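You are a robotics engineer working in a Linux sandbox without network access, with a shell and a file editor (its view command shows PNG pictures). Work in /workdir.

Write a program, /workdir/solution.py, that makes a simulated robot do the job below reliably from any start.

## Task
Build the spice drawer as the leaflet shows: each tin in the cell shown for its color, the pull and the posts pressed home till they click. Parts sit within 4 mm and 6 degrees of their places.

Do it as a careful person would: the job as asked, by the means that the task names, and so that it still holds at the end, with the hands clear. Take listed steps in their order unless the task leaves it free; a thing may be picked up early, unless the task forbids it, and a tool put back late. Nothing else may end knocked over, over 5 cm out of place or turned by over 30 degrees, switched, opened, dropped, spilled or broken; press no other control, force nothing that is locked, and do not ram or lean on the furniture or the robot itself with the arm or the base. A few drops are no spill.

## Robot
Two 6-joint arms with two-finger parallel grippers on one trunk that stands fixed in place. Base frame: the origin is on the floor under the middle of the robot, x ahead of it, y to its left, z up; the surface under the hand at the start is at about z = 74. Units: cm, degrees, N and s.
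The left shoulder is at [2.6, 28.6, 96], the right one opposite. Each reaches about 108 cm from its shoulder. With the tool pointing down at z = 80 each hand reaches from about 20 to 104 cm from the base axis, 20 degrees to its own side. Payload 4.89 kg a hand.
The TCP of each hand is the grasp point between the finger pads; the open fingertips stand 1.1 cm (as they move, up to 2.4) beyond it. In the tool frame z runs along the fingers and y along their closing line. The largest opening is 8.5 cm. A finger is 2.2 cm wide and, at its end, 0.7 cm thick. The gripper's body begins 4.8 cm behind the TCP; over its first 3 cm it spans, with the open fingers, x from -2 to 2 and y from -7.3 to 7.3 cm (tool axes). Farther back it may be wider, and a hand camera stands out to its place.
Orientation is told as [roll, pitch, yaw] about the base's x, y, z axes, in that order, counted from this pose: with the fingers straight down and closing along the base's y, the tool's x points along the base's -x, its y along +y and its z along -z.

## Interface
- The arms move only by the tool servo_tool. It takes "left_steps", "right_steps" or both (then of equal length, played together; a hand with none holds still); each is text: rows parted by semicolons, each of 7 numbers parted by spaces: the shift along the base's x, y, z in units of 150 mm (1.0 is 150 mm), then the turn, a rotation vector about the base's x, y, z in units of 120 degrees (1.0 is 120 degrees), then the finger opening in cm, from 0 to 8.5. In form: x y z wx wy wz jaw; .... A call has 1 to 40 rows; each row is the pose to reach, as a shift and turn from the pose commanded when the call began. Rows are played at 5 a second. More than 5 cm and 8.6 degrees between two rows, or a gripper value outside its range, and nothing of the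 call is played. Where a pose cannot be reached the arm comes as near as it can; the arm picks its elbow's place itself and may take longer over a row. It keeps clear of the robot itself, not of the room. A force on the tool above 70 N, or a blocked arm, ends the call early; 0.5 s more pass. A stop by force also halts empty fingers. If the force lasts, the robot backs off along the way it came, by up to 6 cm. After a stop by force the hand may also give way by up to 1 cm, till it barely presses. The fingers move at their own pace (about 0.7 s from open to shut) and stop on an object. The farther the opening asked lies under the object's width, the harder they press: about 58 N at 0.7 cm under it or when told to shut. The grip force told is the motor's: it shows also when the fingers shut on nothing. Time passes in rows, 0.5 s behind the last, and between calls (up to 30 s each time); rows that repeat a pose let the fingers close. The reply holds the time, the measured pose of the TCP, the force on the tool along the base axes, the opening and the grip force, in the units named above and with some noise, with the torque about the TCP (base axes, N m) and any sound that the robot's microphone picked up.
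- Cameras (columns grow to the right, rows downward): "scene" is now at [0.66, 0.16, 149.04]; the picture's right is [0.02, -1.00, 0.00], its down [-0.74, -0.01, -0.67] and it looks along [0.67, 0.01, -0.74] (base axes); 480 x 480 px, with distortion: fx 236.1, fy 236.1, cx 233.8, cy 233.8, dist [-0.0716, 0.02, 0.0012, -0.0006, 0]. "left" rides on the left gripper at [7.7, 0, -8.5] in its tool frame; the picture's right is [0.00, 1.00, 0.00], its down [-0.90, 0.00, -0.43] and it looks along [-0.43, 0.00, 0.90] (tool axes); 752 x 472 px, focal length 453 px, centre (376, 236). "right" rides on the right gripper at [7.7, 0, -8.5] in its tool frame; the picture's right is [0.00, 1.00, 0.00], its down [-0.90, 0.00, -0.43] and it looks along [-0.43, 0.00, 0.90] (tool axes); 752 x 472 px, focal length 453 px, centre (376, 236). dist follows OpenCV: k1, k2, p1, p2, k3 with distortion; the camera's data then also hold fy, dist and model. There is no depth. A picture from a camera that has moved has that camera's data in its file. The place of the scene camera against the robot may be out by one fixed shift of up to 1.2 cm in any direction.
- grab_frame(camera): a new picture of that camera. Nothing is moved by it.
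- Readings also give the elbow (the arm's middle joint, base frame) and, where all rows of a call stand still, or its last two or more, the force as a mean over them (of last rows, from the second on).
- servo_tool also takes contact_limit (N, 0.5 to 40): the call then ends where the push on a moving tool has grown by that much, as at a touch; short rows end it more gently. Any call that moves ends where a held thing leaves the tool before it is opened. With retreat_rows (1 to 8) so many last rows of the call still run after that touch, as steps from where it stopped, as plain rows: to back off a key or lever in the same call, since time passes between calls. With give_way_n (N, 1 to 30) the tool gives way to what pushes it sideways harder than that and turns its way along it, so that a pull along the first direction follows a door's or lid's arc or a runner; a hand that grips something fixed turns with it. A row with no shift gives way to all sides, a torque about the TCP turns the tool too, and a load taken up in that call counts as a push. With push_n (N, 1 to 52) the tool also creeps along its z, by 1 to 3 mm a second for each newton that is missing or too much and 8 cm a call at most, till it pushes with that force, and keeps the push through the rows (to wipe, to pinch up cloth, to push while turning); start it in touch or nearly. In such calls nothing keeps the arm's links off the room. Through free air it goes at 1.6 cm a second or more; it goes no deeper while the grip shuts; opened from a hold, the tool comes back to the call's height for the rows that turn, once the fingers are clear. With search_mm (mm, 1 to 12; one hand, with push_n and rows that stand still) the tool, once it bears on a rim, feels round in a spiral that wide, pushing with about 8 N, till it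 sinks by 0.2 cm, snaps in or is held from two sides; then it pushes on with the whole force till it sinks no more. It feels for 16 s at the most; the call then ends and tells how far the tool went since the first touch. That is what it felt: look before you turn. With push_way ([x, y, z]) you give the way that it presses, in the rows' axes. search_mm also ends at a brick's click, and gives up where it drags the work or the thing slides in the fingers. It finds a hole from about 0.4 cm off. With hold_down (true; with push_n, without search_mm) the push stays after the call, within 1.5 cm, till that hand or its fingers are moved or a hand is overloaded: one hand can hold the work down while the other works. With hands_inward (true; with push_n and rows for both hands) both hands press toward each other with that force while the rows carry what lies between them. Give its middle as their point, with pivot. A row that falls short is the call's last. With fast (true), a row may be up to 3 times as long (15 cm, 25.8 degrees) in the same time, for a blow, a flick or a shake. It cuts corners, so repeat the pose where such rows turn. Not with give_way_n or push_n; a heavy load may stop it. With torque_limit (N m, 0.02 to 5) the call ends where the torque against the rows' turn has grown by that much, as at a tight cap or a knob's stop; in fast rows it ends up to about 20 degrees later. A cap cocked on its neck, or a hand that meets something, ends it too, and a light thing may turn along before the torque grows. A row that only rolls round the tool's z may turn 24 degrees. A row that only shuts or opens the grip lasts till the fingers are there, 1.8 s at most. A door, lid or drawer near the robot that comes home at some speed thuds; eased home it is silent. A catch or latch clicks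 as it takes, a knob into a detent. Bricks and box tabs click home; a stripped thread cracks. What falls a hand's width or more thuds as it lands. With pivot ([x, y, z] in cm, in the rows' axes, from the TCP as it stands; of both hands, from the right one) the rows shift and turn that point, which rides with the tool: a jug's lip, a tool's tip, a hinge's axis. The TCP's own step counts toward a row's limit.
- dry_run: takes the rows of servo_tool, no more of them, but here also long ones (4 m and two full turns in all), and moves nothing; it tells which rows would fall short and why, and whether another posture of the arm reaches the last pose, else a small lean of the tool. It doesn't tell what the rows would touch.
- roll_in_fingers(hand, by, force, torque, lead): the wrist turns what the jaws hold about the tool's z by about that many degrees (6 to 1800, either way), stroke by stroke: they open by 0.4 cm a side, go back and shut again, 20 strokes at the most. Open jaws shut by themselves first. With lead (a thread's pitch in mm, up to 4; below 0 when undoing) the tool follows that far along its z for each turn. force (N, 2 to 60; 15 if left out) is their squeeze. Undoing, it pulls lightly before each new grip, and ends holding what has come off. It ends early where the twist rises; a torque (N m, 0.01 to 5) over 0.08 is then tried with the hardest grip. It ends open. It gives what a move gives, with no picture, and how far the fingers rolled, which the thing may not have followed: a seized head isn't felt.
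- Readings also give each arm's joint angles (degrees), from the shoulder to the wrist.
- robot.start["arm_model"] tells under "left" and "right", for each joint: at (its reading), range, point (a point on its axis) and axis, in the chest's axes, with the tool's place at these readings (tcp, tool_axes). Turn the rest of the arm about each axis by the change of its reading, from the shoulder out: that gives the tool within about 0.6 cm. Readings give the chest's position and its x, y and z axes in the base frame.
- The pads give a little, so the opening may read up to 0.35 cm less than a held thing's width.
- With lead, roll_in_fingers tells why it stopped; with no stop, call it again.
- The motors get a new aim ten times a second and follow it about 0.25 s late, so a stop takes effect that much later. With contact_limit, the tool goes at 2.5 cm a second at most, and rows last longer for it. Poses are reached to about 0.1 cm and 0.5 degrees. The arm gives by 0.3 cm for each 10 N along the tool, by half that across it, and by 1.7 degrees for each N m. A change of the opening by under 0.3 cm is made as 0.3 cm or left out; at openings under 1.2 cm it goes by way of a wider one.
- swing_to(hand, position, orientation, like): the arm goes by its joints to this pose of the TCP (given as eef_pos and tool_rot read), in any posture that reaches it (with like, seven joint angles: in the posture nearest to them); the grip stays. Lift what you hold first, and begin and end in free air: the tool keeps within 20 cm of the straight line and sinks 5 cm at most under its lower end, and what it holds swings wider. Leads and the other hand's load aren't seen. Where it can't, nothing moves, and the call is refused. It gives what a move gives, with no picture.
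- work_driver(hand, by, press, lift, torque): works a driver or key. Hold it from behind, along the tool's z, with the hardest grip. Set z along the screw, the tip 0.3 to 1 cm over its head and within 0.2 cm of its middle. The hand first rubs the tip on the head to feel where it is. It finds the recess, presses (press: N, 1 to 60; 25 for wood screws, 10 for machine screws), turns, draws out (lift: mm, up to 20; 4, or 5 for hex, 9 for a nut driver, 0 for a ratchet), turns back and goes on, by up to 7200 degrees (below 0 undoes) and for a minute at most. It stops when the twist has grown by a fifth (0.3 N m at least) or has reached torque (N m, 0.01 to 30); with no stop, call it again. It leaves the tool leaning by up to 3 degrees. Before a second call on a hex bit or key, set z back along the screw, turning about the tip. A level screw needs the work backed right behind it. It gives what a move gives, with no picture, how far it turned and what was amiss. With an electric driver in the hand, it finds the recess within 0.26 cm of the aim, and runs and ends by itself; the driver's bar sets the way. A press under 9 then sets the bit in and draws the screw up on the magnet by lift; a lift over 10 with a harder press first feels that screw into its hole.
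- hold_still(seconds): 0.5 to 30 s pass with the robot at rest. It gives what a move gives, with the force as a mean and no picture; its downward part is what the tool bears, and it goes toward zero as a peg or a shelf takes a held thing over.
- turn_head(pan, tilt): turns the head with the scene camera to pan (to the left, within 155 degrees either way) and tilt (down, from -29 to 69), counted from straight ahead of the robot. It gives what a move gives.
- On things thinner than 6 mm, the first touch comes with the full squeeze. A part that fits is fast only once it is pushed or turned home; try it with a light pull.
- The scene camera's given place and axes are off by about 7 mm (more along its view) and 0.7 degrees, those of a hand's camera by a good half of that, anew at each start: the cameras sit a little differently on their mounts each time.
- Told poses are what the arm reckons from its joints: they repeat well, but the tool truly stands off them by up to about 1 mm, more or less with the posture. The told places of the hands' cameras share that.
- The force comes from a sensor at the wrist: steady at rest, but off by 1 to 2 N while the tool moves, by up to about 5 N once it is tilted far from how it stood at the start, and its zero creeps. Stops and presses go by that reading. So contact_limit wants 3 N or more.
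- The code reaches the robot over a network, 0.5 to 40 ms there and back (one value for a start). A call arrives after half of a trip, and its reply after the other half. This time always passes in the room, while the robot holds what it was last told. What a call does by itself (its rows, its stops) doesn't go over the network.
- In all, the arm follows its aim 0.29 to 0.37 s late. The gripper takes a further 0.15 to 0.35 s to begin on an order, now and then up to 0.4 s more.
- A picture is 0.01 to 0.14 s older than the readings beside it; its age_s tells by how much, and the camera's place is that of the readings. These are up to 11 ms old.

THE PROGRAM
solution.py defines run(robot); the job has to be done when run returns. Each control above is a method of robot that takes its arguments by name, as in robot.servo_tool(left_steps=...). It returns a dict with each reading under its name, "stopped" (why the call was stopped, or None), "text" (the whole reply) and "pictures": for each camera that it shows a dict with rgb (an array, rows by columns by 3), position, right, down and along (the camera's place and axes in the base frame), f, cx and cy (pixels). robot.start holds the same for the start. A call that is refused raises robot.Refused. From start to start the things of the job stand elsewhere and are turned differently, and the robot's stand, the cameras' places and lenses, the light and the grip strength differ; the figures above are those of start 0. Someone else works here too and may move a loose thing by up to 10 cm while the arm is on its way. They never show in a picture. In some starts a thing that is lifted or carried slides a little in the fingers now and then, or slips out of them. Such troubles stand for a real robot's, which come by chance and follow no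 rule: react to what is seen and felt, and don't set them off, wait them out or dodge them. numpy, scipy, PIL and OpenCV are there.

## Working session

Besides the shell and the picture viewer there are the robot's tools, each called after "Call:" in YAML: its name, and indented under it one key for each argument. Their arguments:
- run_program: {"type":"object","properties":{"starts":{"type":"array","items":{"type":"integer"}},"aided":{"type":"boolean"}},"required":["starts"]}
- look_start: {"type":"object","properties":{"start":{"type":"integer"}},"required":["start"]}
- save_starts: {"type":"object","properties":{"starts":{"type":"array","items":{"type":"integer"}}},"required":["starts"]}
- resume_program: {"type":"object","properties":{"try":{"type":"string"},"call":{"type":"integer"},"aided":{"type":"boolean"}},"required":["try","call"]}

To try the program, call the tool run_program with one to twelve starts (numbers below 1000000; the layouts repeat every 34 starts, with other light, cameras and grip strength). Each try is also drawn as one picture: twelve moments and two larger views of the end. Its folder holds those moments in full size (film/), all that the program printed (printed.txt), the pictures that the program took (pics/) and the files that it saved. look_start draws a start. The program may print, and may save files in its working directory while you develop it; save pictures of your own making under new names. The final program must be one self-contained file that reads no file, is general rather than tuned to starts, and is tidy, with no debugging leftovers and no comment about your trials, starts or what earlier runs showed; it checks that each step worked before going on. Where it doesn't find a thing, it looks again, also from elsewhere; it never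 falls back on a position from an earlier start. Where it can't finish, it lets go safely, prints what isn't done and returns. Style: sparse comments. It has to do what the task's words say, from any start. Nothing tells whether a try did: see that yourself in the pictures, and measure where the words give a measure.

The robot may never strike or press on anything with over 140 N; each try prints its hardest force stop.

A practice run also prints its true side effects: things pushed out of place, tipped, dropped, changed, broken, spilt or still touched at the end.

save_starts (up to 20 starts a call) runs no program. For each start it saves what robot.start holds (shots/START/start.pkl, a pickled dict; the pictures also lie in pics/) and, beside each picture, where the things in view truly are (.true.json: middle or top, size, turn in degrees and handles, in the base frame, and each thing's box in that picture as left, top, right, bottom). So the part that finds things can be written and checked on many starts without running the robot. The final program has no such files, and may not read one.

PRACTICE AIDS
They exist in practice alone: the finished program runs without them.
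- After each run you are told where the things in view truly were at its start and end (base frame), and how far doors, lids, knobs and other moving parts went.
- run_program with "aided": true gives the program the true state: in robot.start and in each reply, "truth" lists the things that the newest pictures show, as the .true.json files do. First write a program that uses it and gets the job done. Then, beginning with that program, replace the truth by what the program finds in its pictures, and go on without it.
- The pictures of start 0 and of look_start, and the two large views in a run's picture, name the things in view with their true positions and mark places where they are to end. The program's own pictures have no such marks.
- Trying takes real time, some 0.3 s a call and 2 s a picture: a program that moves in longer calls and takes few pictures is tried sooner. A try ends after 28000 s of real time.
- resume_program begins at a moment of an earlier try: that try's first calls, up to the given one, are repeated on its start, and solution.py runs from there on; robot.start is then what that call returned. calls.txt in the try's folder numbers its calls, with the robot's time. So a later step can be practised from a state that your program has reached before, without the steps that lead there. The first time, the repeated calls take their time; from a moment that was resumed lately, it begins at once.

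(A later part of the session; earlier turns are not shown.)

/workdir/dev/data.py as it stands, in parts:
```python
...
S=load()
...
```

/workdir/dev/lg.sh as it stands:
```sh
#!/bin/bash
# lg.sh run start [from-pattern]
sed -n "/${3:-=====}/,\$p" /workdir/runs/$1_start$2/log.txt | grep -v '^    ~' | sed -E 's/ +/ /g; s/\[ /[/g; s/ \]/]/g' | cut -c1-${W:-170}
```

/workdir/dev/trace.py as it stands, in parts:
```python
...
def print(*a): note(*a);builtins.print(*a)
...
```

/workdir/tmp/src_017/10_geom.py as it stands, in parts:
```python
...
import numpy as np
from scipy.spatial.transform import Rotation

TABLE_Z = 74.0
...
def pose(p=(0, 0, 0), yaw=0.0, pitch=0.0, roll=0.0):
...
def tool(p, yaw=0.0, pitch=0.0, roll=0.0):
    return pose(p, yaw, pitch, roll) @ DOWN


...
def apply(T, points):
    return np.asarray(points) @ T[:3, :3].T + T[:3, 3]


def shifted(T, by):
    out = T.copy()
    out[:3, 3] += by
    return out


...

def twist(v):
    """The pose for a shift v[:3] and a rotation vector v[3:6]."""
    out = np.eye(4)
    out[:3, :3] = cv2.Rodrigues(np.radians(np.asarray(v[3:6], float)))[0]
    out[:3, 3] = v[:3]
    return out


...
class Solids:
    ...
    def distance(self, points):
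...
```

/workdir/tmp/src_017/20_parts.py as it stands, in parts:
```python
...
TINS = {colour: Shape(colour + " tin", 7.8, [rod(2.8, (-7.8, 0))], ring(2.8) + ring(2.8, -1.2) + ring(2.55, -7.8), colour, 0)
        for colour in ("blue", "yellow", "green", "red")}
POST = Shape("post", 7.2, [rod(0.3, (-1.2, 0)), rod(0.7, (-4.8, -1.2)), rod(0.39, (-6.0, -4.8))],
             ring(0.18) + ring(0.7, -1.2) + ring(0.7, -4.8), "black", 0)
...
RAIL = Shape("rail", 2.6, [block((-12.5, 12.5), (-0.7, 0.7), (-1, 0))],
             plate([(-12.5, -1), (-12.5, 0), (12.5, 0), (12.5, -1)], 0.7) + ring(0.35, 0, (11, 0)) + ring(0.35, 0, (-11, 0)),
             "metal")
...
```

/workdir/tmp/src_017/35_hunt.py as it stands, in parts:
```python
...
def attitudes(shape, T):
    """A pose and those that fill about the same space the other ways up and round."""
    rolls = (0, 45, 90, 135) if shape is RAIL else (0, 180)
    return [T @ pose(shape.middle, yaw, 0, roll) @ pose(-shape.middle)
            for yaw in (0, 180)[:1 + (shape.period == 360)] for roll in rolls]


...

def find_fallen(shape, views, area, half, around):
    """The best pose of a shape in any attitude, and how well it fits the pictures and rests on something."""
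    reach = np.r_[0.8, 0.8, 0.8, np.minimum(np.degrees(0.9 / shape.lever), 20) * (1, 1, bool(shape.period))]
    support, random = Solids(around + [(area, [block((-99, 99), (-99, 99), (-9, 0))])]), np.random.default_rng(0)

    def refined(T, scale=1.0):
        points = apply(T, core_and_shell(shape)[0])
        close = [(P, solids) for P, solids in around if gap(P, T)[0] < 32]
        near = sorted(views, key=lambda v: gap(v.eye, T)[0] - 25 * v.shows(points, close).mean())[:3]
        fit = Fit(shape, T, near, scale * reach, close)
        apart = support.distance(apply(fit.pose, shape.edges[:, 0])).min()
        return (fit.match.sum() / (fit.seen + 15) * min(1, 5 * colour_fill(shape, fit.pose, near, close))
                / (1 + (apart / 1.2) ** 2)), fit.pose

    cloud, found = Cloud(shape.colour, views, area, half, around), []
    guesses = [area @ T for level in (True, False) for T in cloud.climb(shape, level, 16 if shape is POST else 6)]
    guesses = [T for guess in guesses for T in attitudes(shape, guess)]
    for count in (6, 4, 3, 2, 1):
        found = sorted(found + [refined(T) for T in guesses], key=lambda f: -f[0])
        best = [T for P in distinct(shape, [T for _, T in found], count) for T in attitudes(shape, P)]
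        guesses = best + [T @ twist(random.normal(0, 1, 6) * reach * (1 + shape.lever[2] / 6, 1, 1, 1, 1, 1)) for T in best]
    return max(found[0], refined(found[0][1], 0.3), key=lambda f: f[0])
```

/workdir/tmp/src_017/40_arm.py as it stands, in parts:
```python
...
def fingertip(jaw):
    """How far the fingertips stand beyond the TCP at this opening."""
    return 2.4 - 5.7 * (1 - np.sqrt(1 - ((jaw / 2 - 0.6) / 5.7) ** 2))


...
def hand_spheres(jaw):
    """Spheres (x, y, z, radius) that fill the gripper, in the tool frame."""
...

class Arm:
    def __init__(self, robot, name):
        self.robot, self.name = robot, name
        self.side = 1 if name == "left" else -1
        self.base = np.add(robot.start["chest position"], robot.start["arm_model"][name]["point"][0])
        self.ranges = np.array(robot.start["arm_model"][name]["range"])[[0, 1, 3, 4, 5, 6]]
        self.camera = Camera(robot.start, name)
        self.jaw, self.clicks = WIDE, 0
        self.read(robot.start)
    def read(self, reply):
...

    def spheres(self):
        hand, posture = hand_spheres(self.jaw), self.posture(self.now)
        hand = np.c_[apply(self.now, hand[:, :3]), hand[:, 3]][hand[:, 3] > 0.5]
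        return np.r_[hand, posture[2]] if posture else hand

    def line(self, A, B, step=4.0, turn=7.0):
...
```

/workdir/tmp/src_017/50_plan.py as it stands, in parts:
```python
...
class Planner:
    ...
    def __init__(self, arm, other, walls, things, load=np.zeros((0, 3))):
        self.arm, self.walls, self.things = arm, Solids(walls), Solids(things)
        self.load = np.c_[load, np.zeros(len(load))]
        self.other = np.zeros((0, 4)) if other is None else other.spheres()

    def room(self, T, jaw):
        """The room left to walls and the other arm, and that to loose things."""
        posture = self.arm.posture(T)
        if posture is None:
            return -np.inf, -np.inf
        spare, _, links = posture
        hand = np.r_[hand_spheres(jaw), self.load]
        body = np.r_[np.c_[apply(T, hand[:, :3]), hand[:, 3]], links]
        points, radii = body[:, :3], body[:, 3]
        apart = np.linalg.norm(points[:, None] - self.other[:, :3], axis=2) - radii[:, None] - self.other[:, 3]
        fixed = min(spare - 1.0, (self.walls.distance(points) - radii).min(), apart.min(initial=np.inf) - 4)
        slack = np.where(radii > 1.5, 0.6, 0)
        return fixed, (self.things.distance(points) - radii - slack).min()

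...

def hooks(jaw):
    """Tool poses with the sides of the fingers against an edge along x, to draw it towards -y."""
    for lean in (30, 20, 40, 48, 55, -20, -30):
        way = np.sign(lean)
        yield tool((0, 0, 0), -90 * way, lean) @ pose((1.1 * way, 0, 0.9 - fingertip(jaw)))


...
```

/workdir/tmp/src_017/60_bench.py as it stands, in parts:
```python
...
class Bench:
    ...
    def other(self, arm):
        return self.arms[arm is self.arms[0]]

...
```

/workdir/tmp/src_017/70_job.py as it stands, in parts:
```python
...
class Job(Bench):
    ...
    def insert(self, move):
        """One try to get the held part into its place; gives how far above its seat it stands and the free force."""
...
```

```bash
cd /workdir; dev/lg.sh 017 29 '===== pull' | sed '/===== blue/q' | grep -v depth | head -50; echo; dev/lg.sh 017 21 '===== pull' | sed '/===== blue/q' | head -40
```

```text
===== pull
draw pull left 8.0 inf 2.0 [-1.74 -20. -0.] 0
sight pull #196 q 0.46 n 34 col 0.87 [0.03 -0.05 -0.31]
chose pull left 1.0 grip [0. 0. 1.] [180. -0. 0.] put [-4.39 -0.01 0.02] 5.8 0
sight pull #203 q 0.51 n 51 col 0.27 [0.03 0.26 -0.63]
in hand #207 q 0.55 n 47 [-0.01 0.03 -0.03] loose 0.65 [-0.08 -0.01 -0.83]
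in hand #210 q 0.40 n 50 [0.02 0.14 -0.41] loose 0.75 [-0.08 -0.35 -0.07]
box q 0.82 n 69 [0.05 -0.01 0.04 -0.04] [0.01 0.01 0.01 0.04]
in hand #213 q 0.45 n 47 [0.02 0.03 0.23] loose 0.72 [-0.09 -0.3 -0.86]
base q 0.80 n 17 [0.01 -0.04 -0.01 -0.01] [0.01 0.01 0.02 0.07]
 sweep 0 0.3
 left 0.43
in hand #228 q 0.40 n 47 [-0.02 0.03 0.09] loose 0.73 [-0.08 -0.35 -0.06]
box q 0.79 n 70 [-0.01 -0.03 -0. 0.03] [0.01 0.01 0.01 0.04]
in hand #231 q 0.47 n 47 [-0.02 0.03 0.17] loose 0.77 [-0.04 -0.3 -0.18]
base q 0.69 n 17 [-0.05 0.01 -0. -0.09] [0.01 0.01 0.02 0.1]
 left 0.45
in hand #242 q 0.38 n 47 [-0.02 0.03 0.06] loose 0.73 [-0.07 -0.34 -0.14]
box q 0.82 n 66 [0. 0.01 -0.02 -0.01] [0.01 0.01 0.01 0.04]
in hand #245 q 0.44 n 47 [0.02 0.02 0.12] loose 0.76 [-0.04 -0.3 -0.18]
base q 0.70 n 17 [-0.02 -0.01 -0.01 -0.1] [0.01 0.01 0.02 0.1]
 left 0.46
TROUBLE the pull would not go in
in hand #256 q 0.23 n 50 [0.01 -0.08 0.] loose 0.66 [-0.1 -0.76 -0.]
chose pull left 1.0 grip [0. 0. 1.] [180. -0. 0.] put [-4.4 -0.01 0.02] 5.8 0
sight pull #263 q 0.51 n 51 col 0.27 [-0.01 0.08 -0.71]
in hand #267 q 0.56 n 47 [-0. 0.01 0.02] loose 0.68 [-0.14 -0.17 0.35]
in hand #270 q 0.39 n 50 [-0.01 0.08 -0.25] loose 0.71 [-0.11 -0.32 -0.74]
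box q 0.80 n 70 [0. 0.02 -0. -0.06] [0.01 0.01 0.01 0.04]
in hand #273 q 0.44 n 47 [0.02 -0.03 0.28] loose 0.77 [-0.03 -0.28 -0.47]
base q 0.73 n 17 [0.02 0.01 -0.01 -0.12] [0.01 0.01 0.02 0.09]
 left 0.45
in hand #285 q 0.36 n 50 [-0.02 0.07 -0.32] loose 0.75 [-0.05 -0.32 -0.17]
box q 0.83 n 68 [0.01 0.02 0.02 0.05] [0.01 0.01 0.01 0.04]
in hand #288 q 0.44 n 47 [0.02 -0.03 0.29] loose 0.77 [-0.03 -0.27 -0.49]
base q 0.70 n 17 [0.02 -0.05 -0.01 -0.13] [0.01 0.01 0.02 0.09]
 left 0.42
 press -0.01 [-0.2 0.6 8.3] 0
 press -0.02 [-4.2 1.8 18.2] 0
 press -0.03 [-4.2 2.4 25.6] 0
 press -0.13 [-7.5 4.1 35.] 1
seated #306 q 0.78 n 53 [-0.09 -0.02 0.09 0. -0.09 -0.14]
===== blue tin

===== pull
chose pull left 1.5 grip [0. 0. 1.] [0. -0. 0.] put [-87.17 0.02 -0.01] 5.8 0
sight pull #223 q 0.67 n 52 col 0.32 [-0.01 0.04 -0.14]
in hand #227 q 0.39 n 47 [0.02 0.03 0.03] loose 0.71 [0.15 -0.12 -0.55]
in hand #230 q 0.37 n 47 [0.02 0.03 0.07] loose 0.57 [0.14 -0.01 0.46]
box q 0.82 n 65 [0.3 -0.01 0.03 0.13] [0.01 0.01 0.01 0.04]
in hand #233 q 0.33 n 50 [0.02 0.1 -0.02] loose 0.65 [0.21 -0.39 0.22]
base q 0.75 n 16 [0.01 -0.2 -0. 0.04] [0.01 0.01 0.02 0.06]
 depth -0.41 at [0.01 -0.01] F [0. 0. 0.] M [0. 0. 0.]
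 depth -0.12 at [0.01 0.02] F [0.2 -0.01 0.] M [0. 0.03 0.03]
 depth 0.13 at [0.01 0.01] F [0.42 0.28 -0.3] M [-0.09 0.01 0.03]
 depth 0.36 at [0.02 0.01] F [-0.11 -0.19 -0.2] M [-0.01 -0.03 0.01]
 depth 0.48 at [0.02 0.02] F [-0.24 -0.79 0.5] M [0.06 -0.05 0.]
 depth 0.69 at [-0.01 0.01] F [0.8 -0.04 -0.1] M [-0.01 0.09 0.03]
 left 0.44
in hand #245 q 0.30 n 47 [0.01 0.08 0.16] loose 0.56 [0.14 -0.28 0.87]
box q 0.83 n 75 [-0.04 0. 0.01 -0.02] [0.01 0.01 0.01 0.04]
in hand #248 q 0.31 n 47 [0.02 0.08 0.14] loose 0.66 [0.21 -0.39 0.25]
base q 0.72 n 16 [-0.01 -0.13 -0. 0.07] [0.01 0.01 0.02 0.07]
 depth -0.39 at [0. -0.06] F [0. 0. 0.] M [0. 0. 0.]
 depth -0.12 at [0.02 -0.04] F [0.22 0.39 -0.5] M [-0.06 0.06 -0.03]
 depth 0.11 at [0.04 -0.03] F [0.7 -0.04 0.3] M [0.02 0.13 0.]
 depth 0.31 at [0.03 -0.04] F [-0.1 0.01 0.1] M [0. 0.04 0.09]
 depth 0.52 at [0. -0.05] F [0.28 -0.41 -0.4] M [0.03 0.09 0.06]
 depth 0.72 at [0. -0.04] F [0.37 -0.52 -0.1] M [0.09 0.07 0.08]
 left 0.42
 press -0.02 [-1.1 -0.2 8.] 0
 press -0.03 [-3. 1.5 19.3] 0
 press -0.04 [-3.9 2.4 27.8] 0
 press -0.13 [-6.6 3.7 37.7] 1
seated #266 q 0.74 n 42 [0.27 -0.1 -0.5 -0. -1.99 -0.18]
===== blue tin
```

```bash
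cd /workdir; dev/lg.sh 017 19 '===== front' | sed '/===== pull/q' | head -75; cat dev/t_sight.py dev/mk_sights.py
```

```text
===== front
chose front right 0.1 grip [0. 0. -1.01] [0. -0. 0.] put [134.23 -0. 0.02] 3.4 0
sight front #167 q 0.88 n 65 col 0.41 [-0.04 0.02 0.09]
in hand #171 q 0.77 n 22 [-0. -0.01 -0.02] loose 0.90 [-0.05 -0.01 0.01]
in hand #174 q 0.79 n 22 [-0. -0.01 0.01] loose 0.93 [-0.07 0.08 -0.56]
box q 0.83 n 172 [-0.02 0.1 -0.02 0.06] [0. 0.01 0.01 0.03]
in hand #177 q 0.48 n 26 [0. 0.09 0.08] loose 0.87 [0.01 -0.68 -0.57]
base q 0.77 n 41 [0.05 0.03 -0. -0.02] [0.01 0.02 0.02 0.06]
 depth -0.39 at [-0.1 -0.07] F [0. 0. 0.] M [0. 0. 0.]
 depth -0.13 at [-0.12 -0.07] F [-1.63 0.19 0.1] M [-0.05 0.05 -0.02]
 depth 0.09 at [-0.16 -0.07] F [-0.92 0.2 -0.] M [-0.04 0.13 -0.07]
 depth 0.25 at [-0.18 -0.1] F [-1.99 0.96 0.1] M [0.04 0.02 -0.04]
 depth 0.46 at [-0.2 -0.05] F [-3.18 0.17 0.1] M [0.01 0.13 -0.04]
 depth 0.64 at [-0.19 -0.09] F [-3.48 0.88 0.1] M [0.05 0.14 -0.04]
 left 3.89
in hand #191 q 0.27 n 26 [-0. -0.25 0.15] loose 0.80 [0.13 1.64 1.63]
box q 0.82 n 171 [-0.04 -0.01 -0. 0.01] [0. 0.01 0.01 0.03]
in hand #194 q 0.22 n 26 [-0. 0.19 0.08] loose 0.77 [0.26 1.61 -0.86]
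base q 0.81 n 41 [0.02 -0.03 0. -0.03] [0.01 0.02 0.02 0.05]
 depth -0.42 at [-0.04 0.04] F [0. 0. 0.] M [0. 0. 0.]
 depth -0.10 at [0.03 0.06] F [0.01 -0.71 -0.2] M [0.08 0. -0.01]
 depth 0.02 at [0.05 0.06] F [0.57 -0.7 -0.4] M [0.1 0.1 -0.01]
 depth 0.23 at [0.05 0.06] F [-0.21 0.07 -0.9] M [-0.01 -0.02 -0.02]
 depth 0.43 at [0.03 0.06] F [-0.49 -0.22 -0.1] M [0.03 -0.06 -0.01]
 depth 0.65 at [0.03 0.04] F [-0.14 -0.28 0.4] M [0.04 -0.01 -0.01]
 left 3.75
in hand #207 q 0.29 n 26 [-0. 0.19 0.08] loose 0.87 [0.24 1.71 -0.39]
box q 0.82 n 174 [-0.02 0.01 0. 0.08] [0. 0.01 0.01 0.03]
in hand #210 q 0.24 n 26 [-0. 0.18 0.1] loose 0.74 [0.28 1.58 -0.46]
base q 0.78 n 42 [0.04 0.03 -0.01 -0.02] [0.01 0.02 0.02 0.06]
 depth -0.39 at [0. 0.03] F [0. 0. 0.] M [0. 0. 0.]
 depth -0.09 at [-0.02 0.02] F [-0.15 0.85 0.2] M [-0.13 -0.03 0.03]
 depth 0.12 at [-0.01 0.03] F [-0.36 0.63 -0.1] M [-0.08 -0.03 0.02]
 depth 0.25 at [-0.02 0.03] F [0.35 0.36 0.3] M [-0.05 0.05 0.01]
 depth 0.43 at [-0.03 0.03] F [0.49 0.64 0.4] M [-0.09 0.06 0.02]
 depth 0.67 at [-0.04 0.03] F [0.49 0.22 -0.] M [-0.02 0.05 0.03]
 left 3.76
TROUBLE the front would not go in
in hand #222 q 0.32 n 26 [-0. 0.17 0.02] loose 0.81 [0.25 1.67 -0.07]
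 depth -0.54 at [0.05 0.01] F [0. 0. 0.] M [0. 0. 0.]
 depth -0.23 at [0.05 -0.] F [0.22 0.03 -0.] M [0.02 0.03 -0.03]
 depth -0.03 at [0.03 0.] F [0.64 -0.04 -0.] M [0.02 0.1 -0.03]
 depth 0.19 at [0.03 -0.01] F [1.03 -0.25 -0.7] M [0.05 0.14 -0.01]
 depth 0.42 at [0.03 0.] F [1.11 0.17 -0.3] M [-0.02 0.16 -0.03]
 depth 0.61 at [0.01 -0.02] F [0.71 0.38 -1.] M [-0.05 0.12 -0.02]
chose front right 0.1 grip [0. 0. -1.01] [180. -0. 0.] put [-45.68 0. -0.02] 3.4 0
sight front #236 q 0.92 n 64 col 0.54 [0.28 0.12 -0.45]
in hand #240 q 0.81 n 21 [-0. 0.01 -0.04] loose 0.93 [-0.04 -0.02 -0.26]
in hand #243 q 0.81 n 21 [-0.01 0.01 -0.03] loose 0.93 [-0.04 -0.02 -0.3]
box q 0.82 n 164 [-0.06 -0.02 0.01 -0.02] [0. 0.01 0.01 0.03]
in hand #246 q 0.78 n 21 [-0. 0.01 -0.02] loose 0.92 [-0.04 -0.01 -0.19]
base q 0.73 n 23 [0. -0.01 -0. 0.01] [0.01 0.02 0.02 0.1]
 depth -0.38 at [-0.05 0.01] F [0. 0. 0.] M [0. 0. 0.]
 depth -0.06 at [-0.03 0.] F [1.61 1.5 0.7] M [-0.15 0.12 0.02]
 depth 0.05 at [-0.04 0.01] F [1.05 0.65 0.5] M [-0.04 0.1 -0.01]
 depth 0.28 at [-0.02 0.02] F [0.56 0.15 0.7] M [-0.01 0.08 -0.]
 depth 0.47 at [-0.02 0.04] F [1.05 0.79 0.5] M [-0.12 0.16 -0.]
 depth 0.71 at [-0.04 0.02] F [0.92 -0.2 0.1] M [0.01 0.13 -0.01]
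 left 0.05
seated #259 q 0.95 n 64 [-0.06 -0.07 0.05 0. -0.3 -0.05]
===== pull
from data import *
import collections
names={s.name:s for s in [S.BOX,S.POST_RACK,*S.STOCK]}
rng=np.random.default_rng(0);res=collections.defaultdict(list);cur=None
for d,k,name,T,around,q in pickle.load(open('/workdir/tmp/sights.pkl','rb')):
    if d!=cur: V=runviews(d);cur=d
    sh=names[name];v=V[k];turn=4*bool(sh.period)
    if q<0.3 or not turn: continue
    for r in range(4):
        g=T@S.pose((rng.uniform(-1,1)*[0.2,1.7,1.7,7][r],rng.uniform(-.9,.9),0),rng.uniform(-.6,.6)*turn)
        f=S.Fit(sh,g,[v],(1,1.2,0,0,0,turn),around)
        A=S.slid_along(sh,f.pose,v)
        f=S.Fit(sh,A,[v],(0.35,0.3,0,0,0,1),around)
        e=S.untwist(S.inv(T)@f.pose);ok=abs(e[0])<.2 and abs(e[1])<.15
        res[name].append((ok,f.quality,d[-7:],k,e[0],r,S.untwist(S.inv(T)@A)[0]))
for n,r in res.items():
    print(n,len(r),'bad',sum(not x[0] for x in r),'sd',np.std([x[6] for x in r if x[0]]).round(2),['%s#%d r%d %.1f'%(x[2][-2:],x[3],x[5],x[4]) for x in r if not x[0]][:16])
from data import *
import re
names={s.name:s for s in [S.BOX,S.POST_RACK,*S.STOCK]}
out=[]
for d in sorted(glob.glob('/workdir/runs/017_start*')):
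    V=runviews(d);table,leaf,things=pickle.load(open(d+'/bench.pkl','rb'))
    things=[S.Thing(names[n],T) for n,T in things];left=list(things);drawn=set();done=set()
    for l in open(d+'/log.txt'):
        if l.startswith('draw'): drawn.add(' '.join(l.split()[1:3]) if 'divider' in l else l.split()[1])
        m=re.match(r'sight (.*) #(\d+) q ([\d.]+)',l)
        if m and m[1] not in drawn:
            v=V[int(m[2])];c=[t for t in left if t.shape.name==m[1]]
            if not c: continue
            t=min(c,key=lambda t:np.abs(S.apply(S.inv(t.pose),v.hand[:3,3]))@([0.1,1,0] if t.shape.period else [1,1,0]))
            around=[(u.pose,u.shape.solids) for u in left if u is not t]+[u.rest for u in things]
            f=S.Fit(t.shape,t.pose,[v],(0.4,0.4,0,0,0,1*bool(t.shape.period)),around)
            out.append((d,int(m[2]),m[1],f.pose,around,f.quality));left.remove(t)
out+=[('/workdir/runs/017_start23',k,'long divider',S.pose((x,y,80),-96),[],0.5) for k,x,y in ((80,93.16,5.11),(147,93.39,5.19),(215,93.21,4.68),(282,93.15,4.85))]
pickle.dump(out,open('/workdir/tmp/sights.pkl','wb'));print(len(out),sum(o[5]<0.35 for o in out))
```

```bash
cd /workdir; python3 - <<'E'
import re
def sub(path, old, new, count=1):
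    s=open(path).read(); assert s.count(old)>=1, (path, old); open(path,'w').write(s.replace(old,new) if count==0 else s.replace(old,new,count))

# geometry
sub('src/10_geom.py','''def twist(v):''','''def backed(T, by):
    """A tool pose moved as nearly upward as the plane of the pads allows."""
    way = np.array([0, 0, 1]) - T[2, 1] * T[:3, 1]
    return shifted(T, by * way / np.linalg.norm(way))


def twist(v):''')

# hunting
sub('src/35_hunt.py','def find_fallen(shape, views, area, half, around):','def find_fallen(shape, views, area, half, around, likely=()):')
sub('src/35_hunt.py','''    guesses = [T for guess in guesses for T in attitudes(shape, guess)]''','''    guesses = [T for guess in [*likely, *guesses] for T in attitudes(shape, guess)]''')
open('src/35_hunt.py','a').write('''

def squared(shape, T):
    """A found pose set square where it nearly is so, and on the table or in its rest where it is nearly there."""
    middle, axis = apply(T, shape.middle), T[:3, 2]
    if not shape.period:
        T = pose((0, 0, 0), np.degrees(np.arctan2(axis[1], axis[0])), np.degrees(np.arccos(np.clip(axis[2], -1, 1))))
    k = np.abs(T[2, :3]).argmax()
    turn = np.cross(T[:3, k] * np.sign(T[2, k]), (0, 0, 1))
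    flat = np.linalg.norm(turn @ T[:3, :3] * shape.lever) < 0.45
    if flat:
        T = twist(np.r_[0, 0, 0, np.degrees(turn)]) @ T
    if flat and T[2, 2] < -0.9 and (shape is RAIL or shape in TINS.values()):
        T = T @ pose(roll=180)
    height = (shape.high - shape.low)[k] / 2
    levels = TABLE_Z + np.array([height, shape.top - height if T[2, 2] > 0.9 else height])
    if flat and np.abs(levels - middle[2]).min() < 0.4:
        middle[2] = levels[np.abs(levels - middle[2]).argmin()]
    return shifted(T, middle - apply(T, shape.middle))
''')

# arm
sub('src/40_arm.py','''    def spheres(self):
        hand, posture = hand_spheres(self.jaw), self.posture(self.now)
        hand = np.c_[apply(self.now, hand[:, :3]), hand[:, 3]][hand[:, 3] > 0.5]
        return np.r_[hand, posture[2]] if posture else hand
''','''    def spheres(self, T, jaw):
        posture = self.posture(T)
        return np.r_[hand_at(T, jaw), posture[2]] if posture else hand_at(T, jaw)
''')
sub('src/40_arm.py','''class Arm:''','''def hand_at(T, jaw):
    hand = hand_spheres(jaw)
    return np.c_[apply(T, hand[:, :3]), hand[:, 3]]


def apart(a, b):
    """The room between two sets of spheres."""
    return (cdist(a[:, :3], b[:, :3]) - a[:, 3:] - b[:, 3]).min(initial=np.inf)


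class Arm:''')
sub('src/10_geom.py','from scipy.spatial.transform import Rotation','from scipy.spatial.distance import cdist\nfrom scipy.spatial.transform import Rotation')

sub('src/50_plan.py','''        self.other = np.zeros((0, 4)) if other is None else other.spheres()''','''        self.other = np.zeros((0, 4)) if other is None else other.spheres(other.now, round(max(other.width, 0), 1))''')
sub('src/50_plan.py','''        apart = np.linalg.norm(points[:, None] - self.other[:, :3], axis=2) - radii[:, None] - self.other[:, 3]
        fixed = min(spare - 1.0, (self.walls.distance(points) - radii).min(), apart.min(initial=np.inf) - 4)''','''        fixed = min(spare - 1.0, (self.walls.distance(points) - radii).min(), apart(body, self.other) - 4)''')
sub('src/50_plan.py','''def hooks(jaw):''','''def any_grips(shape):
    """Tool poses all round a part, in its frame, with their costs and the widths between the pads."""
    size, grips = shape.high - shape.low, []
    if shape.period:
        pinches = [(pose(shape.middle), *size), (pose(shape.middle, roll=90), *size[[0, 2, 1]])]
    else:
        pinches = [(pose(shape.middle, pitch=90), 3.6 if shape is POST else size[2], *size[:2])]
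    for frame, length, width, height in pinches:
        half, end = height / 2, length / 2 - 0.5 - length / 12
        depths = (half + 0.5, half - 0.08, half - 0.25) if half < 2 else (2.5 - half if shape.period else 1.4,)
        for offset, lean, side, yaw, (k, depth) in itertools.product(
                np.linspace(-end, end, 9), range(-45, 46, 15), (0, 180), (0, 180), enumerate(depths)):
            tips = frame @ pose(roll=side) @ tool((offset, 0, -depth), yaw, lean)
            grip = tips @ pose((1.1 * np.sign(lean), 0, -fingertip(width)))
            grips.append((0.2 * abs(offset) + 0.04 * abs(lean) + 0.5 * k, grip, width))
    return [g for g in grips if g[2] < 7]


def hooks(jaw):''')
E
python3 - <<'E'
import sys; sys.path.insert(0,'/workdir/dev')
from data import *
for c,g,w in S.any_grips(S.POST)[:400:37]:
    corners=S.apply(g,[(s*1.1,0,S.fingertip(w)) for s in (1,-1)]);print(round(c,1),w,g[:3,2].round(2),corners.round(2).tolist())
print([len(S.any_grips(s)) for s in S.STOCK])
E
```

```text
2.0 1.4 [-0.71  0.   -0.71] [[-1.2, 0.0, -2.0], [0.36, 0.0, -3.56]]
0.7 1.4 [-1.  0. -0.] [[-0.62, 0.0, -0.9], [-0.62, 0.0, -3.1]]
3.0 1.4 [-0.71  0.    0.71] [[1.11, 0.0, -0.44], [-0.45, 0.0, -2.0]]
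0.8 1.4 [-0.97  0.    0.26] [[-1.2, 0.0, -2.25], [-0.63, 0.0, -0.12]]
1.8 1.4 [-0.87 -0.   -0.5 ] [[0.48, -0.0, -4.16], [-0.62, 0.0, -2.25]]
2.3 1.4 [-0.87  0.    0.5 ] [[-0.45, 0.0, -2.5], [0.65, 0.0, -0.59]]
0.7 1.4 [0.97 0.   0.26] [[0.63, 0.0, -0.37], [1.2, 0.0, -2.5]]
2.4 1.4 [ 0.71  0.   -0.71] [[0.62, 0.0, -2.75], [-0.94, -0.0, -4.31]]
1.0 1.4 [1. 0. 0.] [[0.45, 0.0, -1.65], [0.45, 0.0, -3.85]]
1.8 1.4 [ 0.71  0.   -0.71] [[-0.36, 0.0, -4.31], [1.2, 0.0, -2.75]]
1.1 1.4 [0.97 0.   0.26] [[0.62, 0.0, -3.0], [0.05, -0.0, -0.87]]
[252, 252, 252, 252, 252, 1008, 1008, 756, 1512, 1512]
```

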